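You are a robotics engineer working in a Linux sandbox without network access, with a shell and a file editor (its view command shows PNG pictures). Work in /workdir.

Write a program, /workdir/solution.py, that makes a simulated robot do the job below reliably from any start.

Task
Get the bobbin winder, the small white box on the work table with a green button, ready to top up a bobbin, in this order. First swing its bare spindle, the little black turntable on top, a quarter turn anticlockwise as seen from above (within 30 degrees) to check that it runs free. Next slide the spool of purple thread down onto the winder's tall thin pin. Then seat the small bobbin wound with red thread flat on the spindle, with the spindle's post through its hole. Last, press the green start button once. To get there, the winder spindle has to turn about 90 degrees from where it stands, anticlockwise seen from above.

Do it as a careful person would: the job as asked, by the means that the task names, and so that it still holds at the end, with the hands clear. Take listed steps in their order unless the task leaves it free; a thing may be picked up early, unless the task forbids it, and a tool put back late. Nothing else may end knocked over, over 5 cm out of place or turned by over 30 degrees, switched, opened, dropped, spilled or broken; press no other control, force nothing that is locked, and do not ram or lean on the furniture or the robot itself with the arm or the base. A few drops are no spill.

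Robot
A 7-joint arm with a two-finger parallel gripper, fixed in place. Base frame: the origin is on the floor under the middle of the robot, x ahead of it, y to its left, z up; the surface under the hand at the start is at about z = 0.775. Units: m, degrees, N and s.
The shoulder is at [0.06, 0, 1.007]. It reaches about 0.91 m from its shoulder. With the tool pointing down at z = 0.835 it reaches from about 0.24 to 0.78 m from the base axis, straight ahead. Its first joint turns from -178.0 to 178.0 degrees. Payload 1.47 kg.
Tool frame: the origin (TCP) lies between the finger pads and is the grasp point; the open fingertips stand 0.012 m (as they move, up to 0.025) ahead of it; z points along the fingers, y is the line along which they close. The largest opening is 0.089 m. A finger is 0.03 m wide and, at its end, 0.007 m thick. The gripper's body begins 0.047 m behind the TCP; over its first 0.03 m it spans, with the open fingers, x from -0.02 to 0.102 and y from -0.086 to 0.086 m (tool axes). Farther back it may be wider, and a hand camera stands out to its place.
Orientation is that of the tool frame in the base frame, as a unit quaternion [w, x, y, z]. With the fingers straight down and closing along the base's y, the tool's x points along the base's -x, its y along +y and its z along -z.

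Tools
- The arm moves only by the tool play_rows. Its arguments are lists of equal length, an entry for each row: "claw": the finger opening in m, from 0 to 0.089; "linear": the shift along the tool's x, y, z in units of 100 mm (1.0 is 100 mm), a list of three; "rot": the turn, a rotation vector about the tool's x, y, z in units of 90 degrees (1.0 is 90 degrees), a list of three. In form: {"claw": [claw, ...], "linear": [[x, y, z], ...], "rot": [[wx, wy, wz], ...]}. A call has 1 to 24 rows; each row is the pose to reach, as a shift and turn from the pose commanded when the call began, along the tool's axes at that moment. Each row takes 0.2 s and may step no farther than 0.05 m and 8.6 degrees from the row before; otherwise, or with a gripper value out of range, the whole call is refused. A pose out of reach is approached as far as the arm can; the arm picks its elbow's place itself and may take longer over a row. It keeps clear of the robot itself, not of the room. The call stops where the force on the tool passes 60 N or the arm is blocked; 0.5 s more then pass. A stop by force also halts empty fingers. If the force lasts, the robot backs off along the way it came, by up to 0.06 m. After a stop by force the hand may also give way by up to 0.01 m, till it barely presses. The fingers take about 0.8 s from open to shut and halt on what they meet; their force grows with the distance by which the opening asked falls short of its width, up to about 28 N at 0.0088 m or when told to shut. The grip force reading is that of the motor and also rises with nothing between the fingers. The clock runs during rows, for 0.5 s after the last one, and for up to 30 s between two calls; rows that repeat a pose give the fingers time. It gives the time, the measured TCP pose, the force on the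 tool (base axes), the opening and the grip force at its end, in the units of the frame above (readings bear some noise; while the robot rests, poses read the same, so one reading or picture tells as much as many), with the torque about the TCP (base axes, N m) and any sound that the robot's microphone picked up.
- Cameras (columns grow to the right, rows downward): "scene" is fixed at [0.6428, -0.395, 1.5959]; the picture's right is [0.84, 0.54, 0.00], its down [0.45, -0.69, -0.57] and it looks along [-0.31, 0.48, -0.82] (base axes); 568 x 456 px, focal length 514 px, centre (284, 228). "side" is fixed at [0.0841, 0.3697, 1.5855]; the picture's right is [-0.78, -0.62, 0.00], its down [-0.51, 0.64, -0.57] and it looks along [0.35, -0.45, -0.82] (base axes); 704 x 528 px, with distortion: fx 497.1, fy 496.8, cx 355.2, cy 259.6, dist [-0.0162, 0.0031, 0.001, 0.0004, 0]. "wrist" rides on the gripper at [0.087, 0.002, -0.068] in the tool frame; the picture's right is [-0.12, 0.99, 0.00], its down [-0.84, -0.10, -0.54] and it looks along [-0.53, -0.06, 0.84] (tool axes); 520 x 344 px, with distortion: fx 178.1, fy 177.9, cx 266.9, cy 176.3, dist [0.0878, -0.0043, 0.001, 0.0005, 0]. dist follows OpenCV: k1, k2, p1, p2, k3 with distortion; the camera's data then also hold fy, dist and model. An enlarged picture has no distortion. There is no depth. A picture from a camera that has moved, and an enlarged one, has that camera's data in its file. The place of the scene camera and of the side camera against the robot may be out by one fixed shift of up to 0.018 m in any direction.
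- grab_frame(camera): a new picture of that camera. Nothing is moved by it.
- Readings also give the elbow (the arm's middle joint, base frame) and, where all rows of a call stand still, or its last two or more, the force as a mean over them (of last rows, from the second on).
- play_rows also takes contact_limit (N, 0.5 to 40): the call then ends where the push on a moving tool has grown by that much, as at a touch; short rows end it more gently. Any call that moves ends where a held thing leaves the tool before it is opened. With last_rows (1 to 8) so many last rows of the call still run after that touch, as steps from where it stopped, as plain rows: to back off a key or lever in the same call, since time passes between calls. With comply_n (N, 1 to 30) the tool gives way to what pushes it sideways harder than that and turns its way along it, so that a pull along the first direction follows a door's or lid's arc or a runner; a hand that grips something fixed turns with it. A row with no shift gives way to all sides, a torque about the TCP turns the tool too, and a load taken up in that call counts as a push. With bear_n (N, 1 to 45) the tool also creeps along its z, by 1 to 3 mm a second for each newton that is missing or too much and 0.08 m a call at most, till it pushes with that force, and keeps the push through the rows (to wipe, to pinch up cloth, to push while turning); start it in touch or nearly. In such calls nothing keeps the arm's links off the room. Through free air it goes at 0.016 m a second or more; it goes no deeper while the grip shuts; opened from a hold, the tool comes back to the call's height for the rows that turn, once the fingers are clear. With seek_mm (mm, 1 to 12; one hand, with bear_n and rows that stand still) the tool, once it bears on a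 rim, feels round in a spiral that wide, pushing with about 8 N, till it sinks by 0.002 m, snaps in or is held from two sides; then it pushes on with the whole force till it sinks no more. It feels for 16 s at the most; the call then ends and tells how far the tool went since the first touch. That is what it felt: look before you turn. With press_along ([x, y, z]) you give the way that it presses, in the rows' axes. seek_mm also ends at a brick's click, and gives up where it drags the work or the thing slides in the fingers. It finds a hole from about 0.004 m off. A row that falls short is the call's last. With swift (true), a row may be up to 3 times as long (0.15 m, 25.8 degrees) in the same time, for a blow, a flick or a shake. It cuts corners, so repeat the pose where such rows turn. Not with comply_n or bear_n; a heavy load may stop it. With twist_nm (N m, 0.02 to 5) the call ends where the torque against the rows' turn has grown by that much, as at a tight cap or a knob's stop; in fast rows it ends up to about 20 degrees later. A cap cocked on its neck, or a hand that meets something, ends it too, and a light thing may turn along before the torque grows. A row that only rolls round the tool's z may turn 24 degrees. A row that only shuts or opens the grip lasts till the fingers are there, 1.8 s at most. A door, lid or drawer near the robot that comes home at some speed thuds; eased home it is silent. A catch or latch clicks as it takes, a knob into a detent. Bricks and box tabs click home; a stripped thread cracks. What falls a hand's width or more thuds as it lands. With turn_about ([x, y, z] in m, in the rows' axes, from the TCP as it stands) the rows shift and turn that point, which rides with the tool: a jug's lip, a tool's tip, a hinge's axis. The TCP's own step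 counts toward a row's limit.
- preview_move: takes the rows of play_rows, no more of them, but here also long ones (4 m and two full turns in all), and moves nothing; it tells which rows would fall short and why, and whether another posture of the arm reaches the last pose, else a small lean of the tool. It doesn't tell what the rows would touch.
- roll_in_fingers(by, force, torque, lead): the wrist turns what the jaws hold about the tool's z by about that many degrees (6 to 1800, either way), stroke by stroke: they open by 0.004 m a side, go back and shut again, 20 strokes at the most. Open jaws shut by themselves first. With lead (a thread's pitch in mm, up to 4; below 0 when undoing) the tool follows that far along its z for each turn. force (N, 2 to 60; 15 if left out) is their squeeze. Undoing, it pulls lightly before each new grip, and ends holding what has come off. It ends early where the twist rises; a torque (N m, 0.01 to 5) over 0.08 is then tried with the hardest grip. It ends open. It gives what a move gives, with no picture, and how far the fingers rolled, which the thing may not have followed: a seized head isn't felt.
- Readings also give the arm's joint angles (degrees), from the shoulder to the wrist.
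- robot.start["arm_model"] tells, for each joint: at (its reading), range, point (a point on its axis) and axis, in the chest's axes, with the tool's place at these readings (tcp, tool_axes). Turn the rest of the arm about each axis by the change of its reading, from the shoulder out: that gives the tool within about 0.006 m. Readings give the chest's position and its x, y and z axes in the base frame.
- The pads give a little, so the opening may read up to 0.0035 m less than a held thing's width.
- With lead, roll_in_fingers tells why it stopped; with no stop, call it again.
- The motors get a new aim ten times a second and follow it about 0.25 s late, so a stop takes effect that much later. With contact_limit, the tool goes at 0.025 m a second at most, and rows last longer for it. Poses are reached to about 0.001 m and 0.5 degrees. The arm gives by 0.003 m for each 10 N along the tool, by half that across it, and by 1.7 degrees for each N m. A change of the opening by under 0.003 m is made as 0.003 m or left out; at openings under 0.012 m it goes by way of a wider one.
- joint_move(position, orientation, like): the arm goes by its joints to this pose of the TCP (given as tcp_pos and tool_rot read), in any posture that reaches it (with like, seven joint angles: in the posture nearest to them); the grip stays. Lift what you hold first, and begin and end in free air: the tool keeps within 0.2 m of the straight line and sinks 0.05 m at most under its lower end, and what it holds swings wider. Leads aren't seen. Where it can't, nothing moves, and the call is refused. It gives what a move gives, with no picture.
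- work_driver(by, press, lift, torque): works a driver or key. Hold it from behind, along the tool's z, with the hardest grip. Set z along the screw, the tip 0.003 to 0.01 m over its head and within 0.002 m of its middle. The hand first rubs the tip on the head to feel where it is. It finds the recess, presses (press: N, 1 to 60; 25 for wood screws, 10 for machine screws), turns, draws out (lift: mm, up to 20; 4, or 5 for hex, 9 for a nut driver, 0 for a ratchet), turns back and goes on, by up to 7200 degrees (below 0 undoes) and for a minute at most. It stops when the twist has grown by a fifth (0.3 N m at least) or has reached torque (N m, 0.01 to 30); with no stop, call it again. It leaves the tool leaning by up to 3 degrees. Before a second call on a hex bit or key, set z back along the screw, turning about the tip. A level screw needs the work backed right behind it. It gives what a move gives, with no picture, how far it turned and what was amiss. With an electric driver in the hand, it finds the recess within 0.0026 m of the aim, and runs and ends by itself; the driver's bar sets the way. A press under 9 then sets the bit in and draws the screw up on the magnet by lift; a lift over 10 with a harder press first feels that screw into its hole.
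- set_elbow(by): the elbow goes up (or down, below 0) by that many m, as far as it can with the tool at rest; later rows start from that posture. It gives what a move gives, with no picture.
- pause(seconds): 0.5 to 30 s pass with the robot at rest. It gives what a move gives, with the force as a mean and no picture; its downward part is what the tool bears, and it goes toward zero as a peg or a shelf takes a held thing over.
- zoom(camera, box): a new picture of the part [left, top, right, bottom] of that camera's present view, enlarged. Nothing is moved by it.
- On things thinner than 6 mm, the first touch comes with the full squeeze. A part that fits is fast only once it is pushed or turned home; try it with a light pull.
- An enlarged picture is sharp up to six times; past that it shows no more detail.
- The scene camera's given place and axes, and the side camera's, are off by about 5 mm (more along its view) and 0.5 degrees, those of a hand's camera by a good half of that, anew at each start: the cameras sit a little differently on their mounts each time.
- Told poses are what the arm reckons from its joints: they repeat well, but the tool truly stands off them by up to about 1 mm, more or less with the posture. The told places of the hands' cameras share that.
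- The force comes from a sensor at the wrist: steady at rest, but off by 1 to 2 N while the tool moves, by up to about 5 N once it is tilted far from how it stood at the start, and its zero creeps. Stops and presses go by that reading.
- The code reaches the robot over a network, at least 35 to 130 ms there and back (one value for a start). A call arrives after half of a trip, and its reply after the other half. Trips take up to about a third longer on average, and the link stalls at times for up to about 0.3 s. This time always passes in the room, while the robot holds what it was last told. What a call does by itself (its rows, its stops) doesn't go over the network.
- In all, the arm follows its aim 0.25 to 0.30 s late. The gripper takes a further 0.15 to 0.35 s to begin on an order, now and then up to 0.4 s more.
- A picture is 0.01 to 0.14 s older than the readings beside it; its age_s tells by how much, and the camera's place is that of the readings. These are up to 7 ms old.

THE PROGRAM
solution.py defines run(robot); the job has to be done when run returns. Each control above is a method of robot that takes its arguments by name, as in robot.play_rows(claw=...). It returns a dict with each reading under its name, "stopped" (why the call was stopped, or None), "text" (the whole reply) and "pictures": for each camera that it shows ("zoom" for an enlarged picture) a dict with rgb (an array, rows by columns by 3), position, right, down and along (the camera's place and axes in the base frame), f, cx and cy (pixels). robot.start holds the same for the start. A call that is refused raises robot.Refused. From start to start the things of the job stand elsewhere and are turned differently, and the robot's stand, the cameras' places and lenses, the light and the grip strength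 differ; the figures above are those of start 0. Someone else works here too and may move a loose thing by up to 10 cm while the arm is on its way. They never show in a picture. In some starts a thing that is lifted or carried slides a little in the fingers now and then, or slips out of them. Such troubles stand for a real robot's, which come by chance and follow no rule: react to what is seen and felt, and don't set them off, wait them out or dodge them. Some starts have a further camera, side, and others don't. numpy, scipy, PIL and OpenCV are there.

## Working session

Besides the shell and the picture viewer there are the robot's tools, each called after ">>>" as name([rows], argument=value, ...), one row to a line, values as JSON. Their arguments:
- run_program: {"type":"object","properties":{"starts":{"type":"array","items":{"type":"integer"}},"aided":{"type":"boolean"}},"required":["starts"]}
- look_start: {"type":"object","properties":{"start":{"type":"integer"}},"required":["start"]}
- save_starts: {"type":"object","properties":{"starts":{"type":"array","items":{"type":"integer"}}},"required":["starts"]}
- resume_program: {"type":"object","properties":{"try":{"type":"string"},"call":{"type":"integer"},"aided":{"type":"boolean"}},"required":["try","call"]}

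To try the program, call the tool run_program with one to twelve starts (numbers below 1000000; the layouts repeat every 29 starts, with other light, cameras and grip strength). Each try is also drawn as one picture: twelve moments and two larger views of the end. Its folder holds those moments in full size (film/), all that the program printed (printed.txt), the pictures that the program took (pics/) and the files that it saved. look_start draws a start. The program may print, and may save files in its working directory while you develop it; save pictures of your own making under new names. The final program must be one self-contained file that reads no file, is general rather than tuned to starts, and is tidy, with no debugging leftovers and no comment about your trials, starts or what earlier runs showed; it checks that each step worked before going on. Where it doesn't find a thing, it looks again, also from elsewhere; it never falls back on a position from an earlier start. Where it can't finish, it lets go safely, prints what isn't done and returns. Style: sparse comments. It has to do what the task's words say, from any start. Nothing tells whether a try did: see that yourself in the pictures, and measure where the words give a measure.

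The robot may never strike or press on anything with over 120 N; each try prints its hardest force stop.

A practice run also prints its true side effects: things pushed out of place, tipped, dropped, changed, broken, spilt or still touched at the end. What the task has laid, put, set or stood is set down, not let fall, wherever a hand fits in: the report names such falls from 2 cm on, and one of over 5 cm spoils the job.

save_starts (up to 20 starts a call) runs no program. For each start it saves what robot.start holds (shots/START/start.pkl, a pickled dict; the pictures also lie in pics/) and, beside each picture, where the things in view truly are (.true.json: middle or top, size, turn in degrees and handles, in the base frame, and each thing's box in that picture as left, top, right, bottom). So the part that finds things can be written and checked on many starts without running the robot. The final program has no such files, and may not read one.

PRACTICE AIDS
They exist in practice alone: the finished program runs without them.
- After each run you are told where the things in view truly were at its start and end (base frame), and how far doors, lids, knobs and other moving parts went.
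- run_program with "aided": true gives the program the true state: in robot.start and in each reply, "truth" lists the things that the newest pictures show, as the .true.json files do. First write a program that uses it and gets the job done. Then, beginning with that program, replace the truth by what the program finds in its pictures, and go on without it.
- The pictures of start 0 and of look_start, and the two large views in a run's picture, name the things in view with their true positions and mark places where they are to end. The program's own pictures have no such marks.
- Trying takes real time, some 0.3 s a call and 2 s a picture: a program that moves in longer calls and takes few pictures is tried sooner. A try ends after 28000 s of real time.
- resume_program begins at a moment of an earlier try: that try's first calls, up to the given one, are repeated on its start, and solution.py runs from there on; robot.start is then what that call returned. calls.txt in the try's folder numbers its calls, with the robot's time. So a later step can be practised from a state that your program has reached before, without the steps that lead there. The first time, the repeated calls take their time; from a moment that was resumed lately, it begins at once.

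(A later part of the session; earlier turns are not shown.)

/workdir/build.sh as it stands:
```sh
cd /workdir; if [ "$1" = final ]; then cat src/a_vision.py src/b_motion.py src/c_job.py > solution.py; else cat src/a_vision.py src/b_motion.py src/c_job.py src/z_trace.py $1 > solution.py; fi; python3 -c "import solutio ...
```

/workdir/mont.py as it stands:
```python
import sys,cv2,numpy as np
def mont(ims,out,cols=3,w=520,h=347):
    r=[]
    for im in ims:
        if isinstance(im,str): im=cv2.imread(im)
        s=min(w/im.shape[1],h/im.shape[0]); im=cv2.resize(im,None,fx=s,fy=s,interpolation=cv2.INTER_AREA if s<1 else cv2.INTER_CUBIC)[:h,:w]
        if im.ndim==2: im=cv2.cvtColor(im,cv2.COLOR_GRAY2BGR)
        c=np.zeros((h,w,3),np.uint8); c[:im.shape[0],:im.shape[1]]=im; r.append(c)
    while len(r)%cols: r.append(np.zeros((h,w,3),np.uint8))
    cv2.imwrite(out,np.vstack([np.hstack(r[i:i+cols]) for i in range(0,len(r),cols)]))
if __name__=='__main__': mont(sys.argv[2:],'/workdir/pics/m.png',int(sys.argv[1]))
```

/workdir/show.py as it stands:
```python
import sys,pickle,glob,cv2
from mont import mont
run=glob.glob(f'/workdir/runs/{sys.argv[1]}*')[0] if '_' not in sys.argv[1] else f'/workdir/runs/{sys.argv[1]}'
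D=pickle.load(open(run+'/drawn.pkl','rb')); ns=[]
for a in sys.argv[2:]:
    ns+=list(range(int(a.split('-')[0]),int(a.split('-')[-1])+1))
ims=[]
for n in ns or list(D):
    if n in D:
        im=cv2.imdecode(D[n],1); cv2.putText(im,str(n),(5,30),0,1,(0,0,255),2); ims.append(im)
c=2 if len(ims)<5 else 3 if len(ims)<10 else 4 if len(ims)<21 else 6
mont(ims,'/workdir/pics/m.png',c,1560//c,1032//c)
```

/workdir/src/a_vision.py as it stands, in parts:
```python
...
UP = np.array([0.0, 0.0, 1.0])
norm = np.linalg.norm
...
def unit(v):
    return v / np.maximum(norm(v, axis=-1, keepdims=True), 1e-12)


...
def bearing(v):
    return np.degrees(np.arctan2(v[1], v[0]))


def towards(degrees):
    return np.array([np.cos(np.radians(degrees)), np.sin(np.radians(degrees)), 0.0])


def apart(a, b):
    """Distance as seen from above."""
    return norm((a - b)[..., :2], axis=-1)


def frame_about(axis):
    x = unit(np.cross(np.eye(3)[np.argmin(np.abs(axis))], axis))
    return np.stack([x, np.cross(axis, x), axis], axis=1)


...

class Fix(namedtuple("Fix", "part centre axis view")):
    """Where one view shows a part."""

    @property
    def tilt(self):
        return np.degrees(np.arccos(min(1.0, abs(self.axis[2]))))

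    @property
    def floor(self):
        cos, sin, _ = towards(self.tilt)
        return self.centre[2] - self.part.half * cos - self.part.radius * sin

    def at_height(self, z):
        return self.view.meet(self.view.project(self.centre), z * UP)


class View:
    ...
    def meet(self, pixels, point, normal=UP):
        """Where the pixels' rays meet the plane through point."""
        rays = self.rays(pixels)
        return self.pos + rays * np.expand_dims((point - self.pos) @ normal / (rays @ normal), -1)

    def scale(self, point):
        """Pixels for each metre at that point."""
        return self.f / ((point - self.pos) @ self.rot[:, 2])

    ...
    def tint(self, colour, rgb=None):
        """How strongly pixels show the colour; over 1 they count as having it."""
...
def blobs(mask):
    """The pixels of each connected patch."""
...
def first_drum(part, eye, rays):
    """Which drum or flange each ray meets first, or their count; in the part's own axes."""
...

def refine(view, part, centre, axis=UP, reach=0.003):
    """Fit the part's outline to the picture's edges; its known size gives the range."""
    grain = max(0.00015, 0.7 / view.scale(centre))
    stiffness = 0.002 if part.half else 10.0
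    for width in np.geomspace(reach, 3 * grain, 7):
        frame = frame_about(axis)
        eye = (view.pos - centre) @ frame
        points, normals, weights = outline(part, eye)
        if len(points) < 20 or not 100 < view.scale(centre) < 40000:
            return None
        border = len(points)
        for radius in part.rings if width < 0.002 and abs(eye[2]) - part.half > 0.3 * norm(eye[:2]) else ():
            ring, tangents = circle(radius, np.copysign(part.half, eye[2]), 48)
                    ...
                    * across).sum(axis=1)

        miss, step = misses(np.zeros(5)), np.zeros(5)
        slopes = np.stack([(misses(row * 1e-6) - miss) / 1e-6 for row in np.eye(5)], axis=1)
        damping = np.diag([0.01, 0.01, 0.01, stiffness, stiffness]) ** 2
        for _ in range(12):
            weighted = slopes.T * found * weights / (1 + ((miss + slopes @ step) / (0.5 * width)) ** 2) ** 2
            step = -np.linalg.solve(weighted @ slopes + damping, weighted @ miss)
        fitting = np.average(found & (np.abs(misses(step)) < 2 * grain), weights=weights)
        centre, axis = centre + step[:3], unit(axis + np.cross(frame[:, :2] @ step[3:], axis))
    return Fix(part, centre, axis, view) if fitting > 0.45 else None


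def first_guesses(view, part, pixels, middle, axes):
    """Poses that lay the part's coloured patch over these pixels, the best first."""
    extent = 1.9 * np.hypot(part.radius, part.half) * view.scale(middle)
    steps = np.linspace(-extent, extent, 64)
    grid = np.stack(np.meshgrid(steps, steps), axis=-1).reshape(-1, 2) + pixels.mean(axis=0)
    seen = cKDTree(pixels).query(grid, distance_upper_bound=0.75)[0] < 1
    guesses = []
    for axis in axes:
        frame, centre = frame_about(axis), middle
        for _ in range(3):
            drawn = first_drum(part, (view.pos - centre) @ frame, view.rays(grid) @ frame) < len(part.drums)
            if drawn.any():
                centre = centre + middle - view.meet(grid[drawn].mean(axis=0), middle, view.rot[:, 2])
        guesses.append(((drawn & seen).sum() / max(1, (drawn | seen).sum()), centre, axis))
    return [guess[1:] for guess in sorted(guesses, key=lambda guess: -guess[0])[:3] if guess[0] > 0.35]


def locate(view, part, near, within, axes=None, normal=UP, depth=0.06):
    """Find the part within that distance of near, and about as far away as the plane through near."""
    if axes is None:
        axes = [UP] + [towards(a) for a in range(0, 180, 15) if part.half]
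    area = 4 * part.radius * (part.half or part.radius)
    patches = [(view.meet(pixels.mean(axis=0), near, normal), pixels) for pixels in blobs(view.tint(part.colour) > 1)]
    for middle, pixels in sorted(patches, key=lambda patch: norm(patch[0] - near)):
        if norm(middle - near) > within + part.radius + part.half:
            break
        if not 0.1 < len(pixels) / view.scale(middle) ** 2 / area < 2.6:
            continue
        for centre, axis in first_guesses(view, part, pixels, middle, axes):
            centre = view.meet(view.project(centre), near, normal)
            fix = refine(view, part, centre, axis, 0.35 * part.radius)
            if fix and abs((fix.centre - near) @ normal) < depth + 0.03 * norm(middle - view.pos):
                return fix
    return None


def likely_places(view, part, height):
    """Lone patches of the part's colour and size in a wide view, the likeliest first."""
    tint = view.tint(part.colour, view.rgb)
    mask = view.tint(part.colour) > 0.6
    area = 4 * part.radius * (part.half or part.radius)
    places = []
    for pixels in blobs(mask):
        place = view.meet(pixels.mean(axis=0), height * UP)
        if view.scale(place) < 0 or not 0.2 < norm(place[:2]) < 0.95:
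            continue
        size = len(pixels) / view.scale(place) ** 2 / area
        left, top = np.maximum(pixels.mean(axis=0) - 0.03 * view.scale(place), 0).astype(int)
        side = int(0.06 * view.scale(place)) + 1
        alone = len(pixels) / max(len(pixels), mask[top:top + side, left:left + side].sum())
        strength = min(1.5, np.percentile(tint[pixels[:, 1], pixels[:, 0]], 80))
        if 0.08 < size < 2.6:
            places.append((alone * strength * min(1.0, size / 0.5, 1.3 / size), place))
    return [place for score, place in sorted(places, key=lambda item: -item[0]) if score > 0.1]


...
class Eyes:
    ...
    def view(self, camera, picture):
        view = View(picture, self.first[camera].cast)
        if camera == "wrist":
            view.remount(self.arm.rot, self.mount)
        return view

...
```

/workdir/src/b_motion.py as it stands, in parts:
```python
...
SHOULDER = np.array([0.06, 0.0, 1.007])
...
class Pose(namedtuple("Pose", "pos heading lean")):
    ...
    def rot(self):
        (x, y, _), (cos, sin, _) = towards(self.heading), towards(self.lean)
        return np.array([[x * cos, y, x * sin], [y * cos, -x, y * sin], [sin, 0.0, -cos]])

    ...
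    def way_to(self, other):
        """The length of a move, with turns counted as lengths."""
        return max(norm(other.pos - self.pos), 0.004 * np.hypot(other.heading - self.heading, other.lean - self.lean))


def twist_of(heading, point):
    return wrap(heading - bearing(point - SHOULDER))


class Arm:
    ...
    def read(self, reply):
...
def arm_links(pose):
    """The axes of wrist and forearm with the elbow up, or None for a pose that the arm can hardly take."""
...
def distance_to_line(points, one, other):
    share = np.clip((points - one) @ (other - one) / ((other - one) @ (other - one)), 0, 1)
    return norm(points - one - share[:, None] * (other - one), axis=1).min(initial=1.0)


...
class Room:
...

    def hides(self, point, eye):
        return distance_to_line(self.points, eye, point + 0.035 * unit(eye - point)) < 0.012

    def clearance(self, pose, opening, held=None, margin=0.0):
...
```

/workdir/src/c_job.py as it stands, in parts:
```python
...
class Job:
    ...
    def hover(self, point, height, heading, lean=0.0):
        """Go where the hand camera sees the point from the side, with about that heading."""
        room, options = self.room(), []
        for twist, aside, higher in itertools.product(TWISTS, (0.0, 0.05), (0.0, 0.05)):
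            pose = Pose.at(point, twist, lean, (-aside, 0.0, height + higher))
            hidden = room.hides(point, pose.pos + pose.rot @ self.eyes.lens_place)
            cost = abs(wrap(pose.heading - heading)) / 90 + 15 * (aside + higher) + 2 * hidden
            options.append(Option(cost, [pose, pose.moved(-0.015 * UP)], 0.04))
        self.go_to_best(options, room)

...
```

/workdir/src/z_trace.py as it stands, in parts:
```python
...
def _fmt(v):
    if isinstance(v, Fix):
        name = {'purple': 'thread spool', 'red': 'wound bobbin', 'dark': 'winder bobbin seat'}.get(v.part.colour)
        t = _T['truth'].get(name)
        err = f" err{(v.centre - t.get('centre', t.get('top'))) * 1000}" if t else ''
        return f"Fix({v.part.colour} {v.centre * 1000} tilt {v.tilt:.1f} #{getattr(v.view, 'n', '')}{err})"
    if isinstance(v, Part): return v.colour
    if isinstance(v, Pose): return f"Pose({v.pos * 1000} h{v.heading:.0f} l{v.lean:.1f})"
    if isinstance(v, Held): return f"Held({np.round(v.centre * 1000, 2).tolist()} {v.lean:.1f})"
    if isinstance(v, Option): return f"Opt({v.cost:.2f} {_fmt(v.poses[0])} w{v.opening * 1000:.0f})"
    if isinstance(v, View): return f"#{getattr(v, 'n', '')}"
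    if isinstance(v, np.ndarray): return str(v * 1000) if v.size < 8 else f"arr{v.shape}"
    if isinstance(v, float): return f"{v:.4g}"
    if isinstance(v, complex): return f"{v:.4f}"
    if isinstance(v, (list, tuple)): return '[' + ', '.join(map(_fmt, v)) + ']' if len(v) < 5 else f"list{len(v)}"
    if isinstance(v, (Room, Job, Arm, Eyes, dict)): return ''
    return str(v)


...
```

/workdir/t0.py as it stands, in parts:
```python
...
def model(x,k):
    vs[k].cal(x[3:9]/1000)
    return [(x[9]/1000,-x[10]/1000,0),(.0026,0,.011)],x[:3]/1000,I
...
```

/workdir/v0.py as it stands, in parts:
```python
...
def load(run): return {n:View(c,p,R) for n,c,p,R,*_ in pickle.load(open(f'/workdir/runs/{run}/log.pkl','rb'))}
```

View /workdir/pics/m.png

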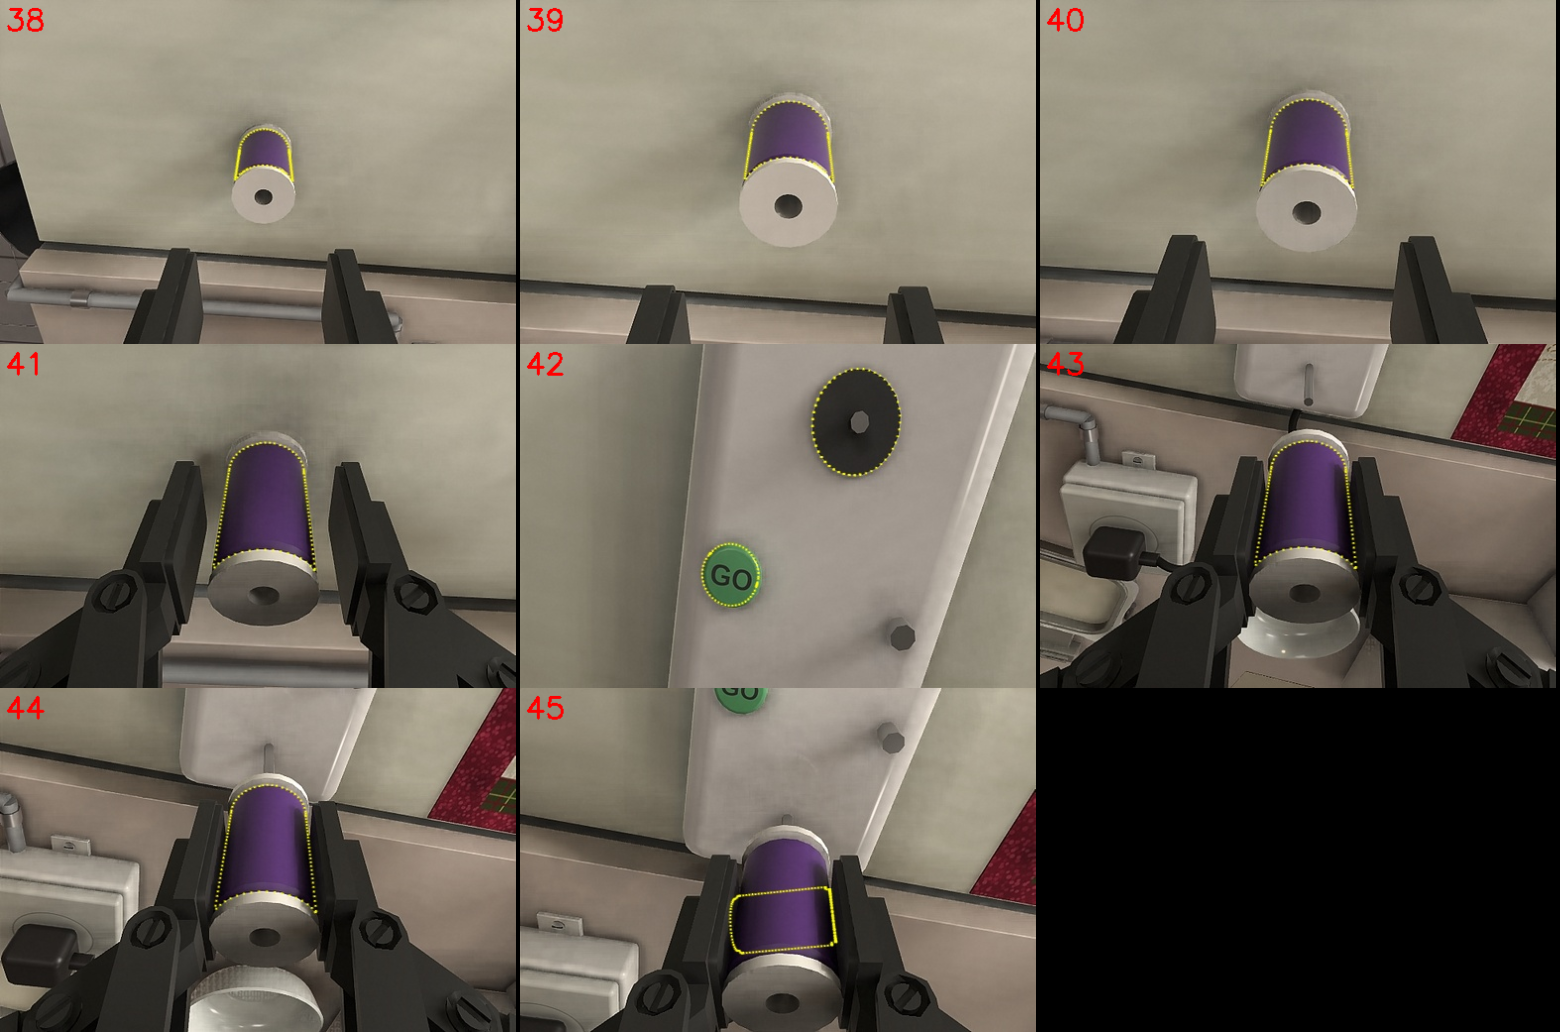

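```bash
cd /workdir && python3 - <<'E'
s=open('src/a_vision.py').read()
a=s.index('def first_guesses'); b=s.index('def likely_places')
s=s[:a]+'''def fit_patch(view, part, pixels, middle, axes):
    """The pose in which the part's colour covers these pixels, or None."""
    extent = 2.2 * np.hypot(part.radius, part.half) * view.scale(middle)
    steps = np.linspace(-extent, extent, 72)
    grid = np.stack(np.meshgrid(steps, steps), axis=-1).reshape(-1, 2) + pixels.mean(axis=0)
    seen, rays = cKDTree(pixels).query(grid, distance_upper_bound=0.75)[0] < 1, view.rays(grid)

    def draw(centre, axis):
        frame = frame_about(axis)
        return first_drum(part, (view.pos - centre) @ frame, rays @ frame) < len(part.drums)

    def overlap(centre, axis):
        drawn = draw(centre, axis)
        return (drawn & seen).sum() / (1 + drawn.sum() + 2 * (seen & ~drawn).sum())

    def centred(axis):
        centre = middle
        for _ in range(3):
            drawn = draw(centre, axis)
            if drawn.any():
                centre = centre + middle - view.meet(grid[drawn].mean(axis=0), middle, view.rot[:, 2])
        return centre, axis

    guesses = sorted(map(centred, axes), key=lambda guess: -overlap(*guess))[:3]
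    fixes = [refine(view, part, *guess) for guess in guesses if overlap(*guess) > 0.3]
    scored = [(overlap(fix.centre, fix.axis), fix) for fix in fixes if fix]
    return max((item for item in scored if item[0] > 0.5), key=lambda item: item[0] + item[1].match,
               default=(0, None))[1]


def locate(view, part, near, within, axes=None, normal=UP, depth=0.06):
    """Find the part within that distance of near, and about as far away as the plane through near."""
    if axes is None:
        axes = [UP] + [towards(angle) for angle in range(0, 180, 15) if part.half]
    patches = [(view.meet(pixels.mean(axis=0), near, normal), pixels) for pixels in blobs(view.tint(part.colour) > 1)]
    for middle, pixels in sorted(patches, key=lambda patch: norm(patch[0] - near)):
        if norm(middle - near) < within + part.radius + part.half and 0.1 < patch_size(view, part, pixels, middle) < 2.6:
            fix = fit_patch(view, part, pixels, middle, axes)
            if fix and abs((fix.centre - near) @ normal) < depth + 0.03 * norm(middle - view.pos):
                return fix
    return None


def patch_size(view, part, pixels, place):
    return len(pixels) / view.scale(place) ** 2 / (4 * part.radius * (part.half or part.radius))


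'''+s[b:]
s=s.replace('''    area = 4 * part.radius * (part.half or part.radius)
    places = []''','''    places = []''').replace("size = len(pixels) / view.scale(place) ** 2 / area","size = patch_size(view, part, pixels, place)")
s=s.replace('def refine(view, part, centre, axis=UP, reach=0.003):','def refine(view, part, centre, axis):').replace("np.geomspace(reach, 3 * grain, 7)","np.geomspace(0.35 * part.radius, 3 * grain, 7)")
s=s.replace('"part centre axis view"','"part centre axis view match"').replace("Fix(part, centre, axis, view) if fitting > 0.45","Fix(part, centre, axis, view, match) if match > 0.45").replace("fitting = np.average","match = np.average")
open('src/a_vision.py','w').write(s)
s=open('src/b_motion.py').read()
s=s.replace('''    def hides(self, point, eye):
        return distance_to_line(self.points, eye, point + 0.035 * unit(eye - point)) < 0.012
''','''    def hides(self, point, eye, beyond=0.0):
        return distance_to_line(self.points[apart(self.points, point) > beyond], eye, point) < 0.008
''')
open('src/b_motion.py','w').write(s)
s=open('src/c_job.py').read()
s=s.replace("self.eyes.lens_place)\n            cost","self.eyes.lens_place, beyond=0.035)\n            cost").replace(", 0.06)",", 0.07)")
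open('src/c_job.py','w').write(s)
s=open('src/z_trace.py').read()
s=s.replace("tilt {v.tilt:.1f} #","tilt {v.tilt:.1f} m{v.match:.2f} #")
open('src/z_trace.py','w').write(s)
E
bash build.sh; cat > t9.py <<'E'
from solution import *
import sys
def fk(model,q):
    P=np.array(model['point'])+[0,0,1.007]; A=np.array(model['axis'],float)
    for i in range(7):
        R=Rotation.from_rotvec(A[i]*np.radians(q[i]-model['at'][i])).as_matrix(); P[i+1:]=(P[i+1:]-P[i])@R.T+P[i]; A[i+1:]=A[i+1:]@R.T
    return P,A
if __name__=='__main__':
  log=pickle.load(open(f'runs/{sys.argv[1]}/log.pkl','rb')); st=log[-1][1]
  class R: start=st
  arm=Arm(R); last=None
  for e in log:
    if e[0]=='arm':
        arm.read(e[2])
        if last is not None and arm.pose.way_to(last)<.08: continue
        last=arm.pose
        P,A=fk(st['arm_model'],e[2]['joint angles']); l=arm_links(arm.pose)
        if l: print(e[1],arm.pos*1000,round(twist_of(arm.pose.heading,arm.pos)),'wrist err',round(norm(P[5]-l[1][0])*1000),'fore15',round(norm(P[5]-.15*A[4]-(l[1][0]+l[1][1])/2)*1000),'off',round((e[2]['elbow']-SHOULDER)@towards(bearing(arm.pos-SHOULDER)+90)*1000))
E
python3 t9.py 009_start1
```

```text
1264 solution.py
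1 [ 423.7   66.1 1195.2] 170 wrist err 34 fore15 101 off -136
5 [ 445.3  -60.  1194.1] 68 wrist err 33 fore15 93 off -126
6 [ 460.5 -141.6 1193.4] -1 wrist err 20 fore15 55 off -84
25 [ 632.2 -158.3  873. ] -105 wrist err 3 fore15 9 off 13
28 [ 626.7 -155.   896.5] -135 wrist err 5 fore15 14 off 21
31 [ 645.3 -137.3  841.7] -122 wrist err 7 fore15 22 off 60
34 [ 627.1 -155.1  896. ] -45 wrist err 1 fore15 2 off -3
37 [ 627.1 -155.3  936.4] 0 wrist err 3 fore15 8 off -12
40 [ 626.3 -154.1  896.5] 45 wrist err 5 fore15 16 off -23
43 [ 620.9 -179.8  840.7] 93 wrist err 16 fore15 46 off -94
46 [ 627.2 -155.3  896.4] 135 wrist err 13 fore15 39 off -55
49 [ 615.8 -249.4  915.1] 120 wrist err 11 fore15 31 off -43
55 [ 619.3 -249.6  886. ] 30 wrist err 4 fore15 11 off -14
58 [ 629.8 -164.6  873.3] -104 wrist err 5 fore15 14 off 20
69 [ 630.4 -154.4  816.4] -30 wrist err 3 fore15 8 off -10
75 [ 357.2 -176.6 1196.4] 0 wrist err 8 fore15 23 off -37
94 [ 386.3 -199.9  881.9] 118 wrist err 18 fore15 44 off -67
103 [ 387.5 -202.4  780.6] 120 wrist err 18 fore15 36 off 49
108 [ 620.8 -250.5  915.1] 120 wrist err 21 fore15 61 off 81
126 [ 619.6 -249.5  830.4] 120 wrist err 24 fore15 67 off 90
```

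>>> run_program(starts=[1], aided=true)

```text
start 1: the program ran to its end; ended at 351 s after 238 calls; force stops 0; side effects: none; picture: runs/010_start1/film.png
truly, at the start (base frame, m): winder spindle middle [0.631, -0.153, 0.789], turned to -0.0 degrees (shut 0.0, open 360.0); thread spool middle [0.388, -0.201, 0.768], turned 74.0 degrees; winder spool pin top [0.621, -0.247, 0.786], turned 174.0 degrees; wound bobbin middle [0.515, 0.028, 0.747], turned -162.0 degrees; winder bobbin seat top [0.631, -0.153, 0.788], turned 174.0 degrees; winder start button middle [0.599, -0.194, 0.789], slid to -0.0 (shut 0.0, open 0.003); snap press lever middle [0.624, 0.062, 0.97], turned to -0.0 degrees (shut 0.0, open 50.0); press ram middle [0.642, 0.042, 0.863], slid to -0.0 (shut 0.0, open 0.024); thread spool middle [0.58, 0.165, 0.768], turned -157.0 degrees; thread spool middle [0.544, -0.078, 0.768], turned 32.0 degrees; thread spool middle [0.636, 0.174, 0.768], turned 165.0 degrees; snap stud middle [0.536, 0.269, 0.748], turned 155.0 degrees; snap stud middle [0.568, 0.254, 0.748], turned 155.0 degrees; stud dish middle [0.559, 0.278, 0.747], turned 155.0 degrees; thread spool middle [0.689, 0.153, 0.768], turned -2.0 degrees; snap stud middle [0.551, 0.301, 0.748], turned 155.0 degrees
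truly, at the end (base frame, m): winder spindle middle [0.631, -0.153, 0.789], turned to 84.6 degrees (shut 0.0, open 360.0); thread spool middle [0.621, -0.247, 0.813], turned 81.0 degrees; winder spool pin top [0.621, -0.247, 0.786], turned 174.0 degrees; wound bobbin middle [0.631, -0.153, 0.794], turned -75.0 degrees; winder bobbin seat top [0.631, -0.153, 0.788], turned 174.0 degrees; winder start button middle [0.599, -0.194, 0.789], slid to -0.0 (shut 0.0, open 0.003); bobbin winder middle [0.626, -0.197, 0.786], turned 174.0 degrees; thread spool middle [0.544, -0.078, 0.768], turned 32.0 degrees; bobbin winder cord middle [0.621, -0.375, 0.783]; bobbin winder plug middle [0.494, -0.394, 0.806], turned 84.0 degrees; press ram middle [0.642, 0.042, 0.863], slid to -0.0 (shut 0.0, open 0.024); snap press lever middle [0.624, 0.062, 0.97], turned to -0.0 degrees (shut 0.0, open 50.0); bead dish middle [0.634, -0.504, 0.787], turned -155.0 degrees; lid middle [0.288, -0.399, 0.857], turned -179.0 degrees; bead jar middle [0.288, -0.399, 0.815], turned -179.0 degrees; thread spool middle [0.745, 0.157, 0.768], turned 153.0 degrees
truly, parts that move: winder spindle turns from 0 (shut) to 360 (open) degrees: -0 at the start, -0 to 89.6 on the way, 84.6 at the end; winder start button slides from 0 (shut) to 3 (open) mm: -0 at the start, -0 to 2.3 on the way, -0 at the end; snap press lever turns from 0 (shut) to 50 (open) degrees: -0 at the start, -0 to -0 on the way, -0 at the end; press ram slides from 0 (shut) to 24 (open) mm: -0 at the start, -0 to -0 on the way, -0 at the end
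1. ] 0.0204 
 215   < push_down  = False  
 216   . 0.0 [ 631.7 -155.3  817.4] [-0.3 -0.1  0.5] 0.0345 
 217  > gap_under red
 218   - locate #69 red [ 630.5 -155.1  793.2] 0.015 = Fix(red [ 631.2 -155.3  793.6] tilt 0.7 m0.87 #69 err[ 0.2 -2.3 -0.4])  
 218  < gap_under  = 0.0003817  
 218 > press_start 0
 218  > stand_over -0.0270-0.0450j 0.003
 221    . 0.0 [ 598.2 -196.7  875.6] [-0.4 -0.1  0.4] 0.0396 
 221   - go_to_best list84 = Opt(0.03 Pose([ 598.2 -196.8  875.4] h55 l0.0) w40) clear 1.82 j[-40  26  24 100 -12  56 -67] t330.5 
 222    - locate #70 green [ 614.4 -175.9  790.4] 0.05 = Fix(green [ 599.3 -195.6  792.3] tilt 0.0 m1.00 #70)  
 222    - locate #70 red [ 598.7 -196.4  790.4] 0.05248 [[   0.    0. 1000.]] = None  
 222   - see_winder #70 [ 614.4 -175.9  790.4] 0.05 = False False 
 223    - locate #71 green [ 614.4 -175.9  790.4] 0.13 = Fix(green [ 599.8 -194.8  793.9] tilt 0.0 m0.84 #71)  
 223    - locate #71 red [ 598.6 -196.4  790.4] 0.05248 [[   0.    0. 1000.]] = None  
 223   - see_winder #71 [ 614.4 -175.9  790.4] 0.13 = False False 
 225   - go_to_best list84 = Opt(0.03 Pose([ 598.2 -196.8  875.4] h100 l0.0) w40) clear 4.16 j[ -46   28   30   99  -17   57 -109] t334.0 
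 226    - locate #72 green [ 614.4 -175.9  790.4] 0.05 = Fix(green [ 598.8 -196.   791. ] tilt 0.0 m0.79 #72)  
 226    - locate #72 red [ 598.9 -196.4  790.4] 0.05248 [[   0.    0. 1000.]] = Fix(red [ 631.2 -154.9  793. ] tilt 0.8 m0.86 #72 err[ 0.2 -1.9 -1. ])  
 226   - see_winder #72 [ 614.4 -175.9  790.4] 0.05 = True [631.19, -154.87, 787.39] 1.0020 -6.96 pin 0.0009-0.0948j 
 226  < stand_over  = [ 598.9 -196.4  790.4]  
 226  > press_on [ 598.9 -196.4  790.4] 0.006 44
 228    . 0.0 [ 598.3 -197.   876.1] [-0.3 -0.   0.2] 0.0 
 229   - go_to_best list21 = Opt(0.00 Pose([ 598.9 -196.4  843.9] h100 l0.0) w0) clear 1.59 j[ -45   31   29  101  -18   54 -109] t337.7 
 230   > push_down 0.8099 44 0.0012
 231    . 0.0 [ 598.9 -195.9  819.4] [-0.4 -0.1  0.3] 0.0 
 232    . -1.2 [ 599.2 -196.1  818.2] [-0.3 -0.1  0.2] 0.0 
 233    . -1.2 [ 599.3 -196.2  816.5] [-0.3 -0.   0.2] 0.0 
 234    . -1.2 [ 599.3 -196.1  815.5] [-0.4 -0.1  0.3] 0.0 
 235    . -1.2 [ 599.4 -196.3  814.7] [-0.2 -0.   0.8] 0.0 
 236    . -1.2 [ 599.3 -196.   813.3] [-0.4  0.1  1.1] 0.0 
 237    ! play_rows None click [0.5993, -0.1963, 0.8125] [-0.2, 0.0, 1.3]
 237    . -1.2 [ 599.3 -196.3  812.5] [-0.4 -0.   1.4] 0.0 click
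 237   < push_down  = True  
 237  < press_on  = True  
 238 END pictures 72
```

```bash
cd /workdir; cut -c1-180 runs/010_start1/printed.txt | sed -n '/put_on red/,/press_start/p'; python3 show.py 010 64-72
```

```text
 147 > put_on red 0
 147  > find red [ 441.2 -108.9  551.2] -127.3
 149   - locate #49 red [794.5 512.6 745.9] 0.02 = None  
 150   - locate #50 red [ 285.5 -368.8  745.9] 0.02 = None  
 151   - locate #51 red [516.   19.3 745.9] 0.02 = Fix(red [515.5  29.1 744.5] tilt 0.1 m0.86 #51 err[ 0.5  1.1 -2.5])  
 151   > survey [515.5  27.8 745.9]
 154     . 0.0 [ 475.1   29.  1196.1] [-0.3 -0.1  0.2] 0.0884 
 154    - go_to_best [Opt(0.00 Pose([ 476.2   30.2 1195.7] h3 l32.0) w89)] = Opt(0.00 Pose([ 476.2   30.2 1195.7] h3 l32.0) w89) clear 22.65 j[ 23 -35 -13 122 -12  61  10] t225.2 
 170   < survey  = #53  (21s)
 170   > inspect red [515.5  27.8 745.9] -127.3
 170     - route Pose([ 480.   -35.5 1195.8] h4 l32.1) [Pose([481.2 -22.6 960.1] h-132 l0.0), Pose([482.3  -9.6 855.9] h-132 l0.0)] 0.3s
 172     . 0.0 [ 480.2  -35.2 1195.9] [-0.5  0.1  0.4] 0.0396 
 175    - go_to_best list84 = Opt(0.80 Pose([482.3  -9.6 855.9] h-132 l0.0) w40) clear 2.57 j[ -4   1   3 136   0  43 131] t266.7 
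 176    - locate #62 red [515.5  27.8 745.9] 0.04 = Fix(red [515.4  27.3 745. ] tilt 0.9 m0.97 #62 err[ 0.4 -0.7 -2. ])  
 177    - locate #63 red [515.4  27.3 745. ] 0.008 = Fix(red [514.7  26.5 746.4] tilt 0.4 m0.96 #63 err[-0.3 -1.5 -0.6])  
 177   < inspect  = Fix(red [514.7  26.5 746.4] tilt 0.4 m0.96 #63 err[-0.3 -1.5 -0.6])  
 177  < find  = Fix(red [514.7  26.5 746.4] tilt 0.4 m0.96 #63 err[-0.3 -1.5 -0.6])  (22s)
 177  > pick_up Fix(red [514.7  26.5 746.4] tilt 0.4 m0.96 #63 err[-0.3 -1.5 -0.6]) list924
 179    . 0.0 [482.8  -9.4 856.2] [-0.3 -0.2  0.5] 0.0348 
 180   - go_to_best list924 = Opt(0.72 Pose([505.8  16.5 833.6] h-132 l-12.0) w34) clear 1.74 j[ -4   4   4 140  18  30 116] t271.2 
 181   - locate #64 red [514.7  26.5 746.4] 0.008 = Fix(red [514.7  26.1 746.6] tilt 0.4 m0.97 #64 err[-0.3 -1.9 -0.4])  
 182   - settle [514.8  26.1 770.3] [ 0.  0. 65.] 0.0006 = None [-0.4, -0.39, 0.18] 
 184   - locate #65 red [514.7  26.1 746.6] 0.008 = Fix(red [514.5  26.4 746.6] tilt 0.3 m0.98 #65 err[-0.5 -1.6 -0.4])  
 185   . 0.0 [514.2  25.7 770.7] [-0.2 -0.1  0.5] 0.0204 
 185   - in_hand Fix(red [514.5  26.4 746.6] tilt 0.3 m0.98 #65 err[-0.5 -1.6 -0.4]) = Held([4.27, 0.0, 23.72] -12.2) y 0.09 
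 186  > slide_on 
 186   > stand_over 0 0.011
 186     - route Pose([514.1  26.3 800.9] h-132 l-11.9) [Pose([572.2 -64.6 883.4] h-132 l-11.9), Pose([ 630.3 -155.5  883.4] h-120 l0.0)] 0.2s
 189    - go_to_best list84 = Opt(0.08 Pose([ 630.3 -155.5  883.4] h-120 l0.0) w40) clear 4.12 j[-10  28  -6  94   3  59 104] t286.0 
 190     - locate #66 green [ 614.4 -176.4  790.4] 0.05 = Fix(green [ 598.7 -195.6  784.7] tilt 0.0 m0.77 #66)  
 190     - locate #66 dark [ 598.2 -196.8  790.4] 0.05248 [[   0.    0. 1000.]] = Fix(dark [ 630.4 -155.2  787.6] tilt 0.0 m1.00 #66 err[-0.6 -2.2 -0.4])  
 190    - see_winder #66 [ 614.4 -176.4  790.4] 0.05 = True [630.5, -155.11, 787.39] 1.0039 -6.81 pin 0.0009-0.0948j 
 190   < stand_over  = [ 630.5 -155.1  798.4]  
 191    - locate #67 red [ 627.8 -159.2  859.9] 0.008 = Fix(red [ 627.6 -159.1  859.6] tilt 12.2 m0.95 #67 err[-0.4 -2.1 -1.4])  
 191    - in_hand Fix(red [ 627.6 -159.1  859.6] tilt 12.2 m0.95 #67 err[-0.4 -2.1 -1.4]) = Held([4.29, 0.0, 24.01] -12.1) y 0.15 
 191   - look_at_held  = False Held([4.28, 0.0, 23.86] -12.1) 
 193   - go_to_best list21 = Opt(0.84 Pose([ 631.1 -155.7  848.5] h-45 l-12.1) w34) clear 1.55 j[-23  39   8  80   1  72  28] t291.8 
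 193   > line_up [ 630.5 -155.1  801.4] 0.00021
 199    - settle [ 630.5 -155.1  801.4] [ 5.5  0.  29.6] 0.00021 = None [0.06, -0.01, -0.24] 
 200     - locate #68 red [ 630.5 -155.1  807.5] 0.008 = Fix(red [ 630.5 -155.4  807.6] tilt 0.6 m0.91 #68 err[-0.5 -2.4 -1.4])  
 200     - in_hand Fix(red [ 630.5 -155.4  807.6] tilt 0.6 m0.91 #68 err[-0.5 -2.4 -1.4]) = Held([4.5, 0.0, 23.72] -12.0) y 0.16 
 200    - look_at_held  = False Held([4.39, 0.0, 23.79] -12.1) 
 200   > push_down 0.8144 10
 201    . 0.0 [ 631.2 -155.8  831.7] [-0.3 -0.1  0.2] 0.0204 
 202    . -2.2 [ 631.3 -155.7  829.2] [-0.3 -0.   0.3] 0.0204 
 203    . -2.2 [ 631.6 -155.9  828.1] [-0.1 -0.1  1.5] 0.0204 
 204    . -2.2 [ 631.6 -155.7  827.1] [-1.2  0.3  4.4] 0.0204 
 205    . -2.2 [ 632.  -155.7  826.1] [-2.1  0.5  6. ] 0.0204 
 206    . -2.2 [ 631.9 -155.7  824.4] [-2.8  0.7  7. ] 0.0204 
 207    . -2.2 [ 631.7 -155.6  821.7] [-3.2  0.8  6.9] 0.0204 
 208    . -2.2 [ 631.6 -155.8  820.1] [-2.9  0.8  7. ] 0.0204 
 209    . -2.2 [ 631.6 -155.4  817.9] [-2.7  0.6  7.1] 0.0204 
 210    . -2.2 [ 631.7 -155.3  817.5] [-4.5  1.1 10.3] 0.0204 
 211    . -2.2 [ 631.7 -155.3  817.4] [-5.7  1.4 12.6] 0.0204 
 212    . 3.1 [ 631.7 -155.3  817.4] [-3.8  1.   9.2] 0.0204 
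 213    . 2.3 [ 631.7 -155.3  817.4] [-1.3  0.3  4.5] 0.0204 
 214    . 1.2 [ 631.7 -155.3  817.4] [-0.5  0.1  2.9] 0.0204 
 215    . 1.2 [ 631.7 -155.3  817.4] [ 0.1 -0.1  1. ] 0.0204 
 215   < push_down  = False  
 216   . 0.0 [ 631.7 -155.3  817.4] [-0.3 -0.1  0.5] 0.0345 
 217  > gap_under red
 218   - locate #69 red [ 630.5 -155.1  793.2] 0.015 = Fix(red [ 631.2 -155.3  793.6] tilt 0.7 m0.87 #69 err[ 0.2 -2.3 -0.4])  
 218  < gap_under  = 0.0003817  
 218 > press_start 0
```

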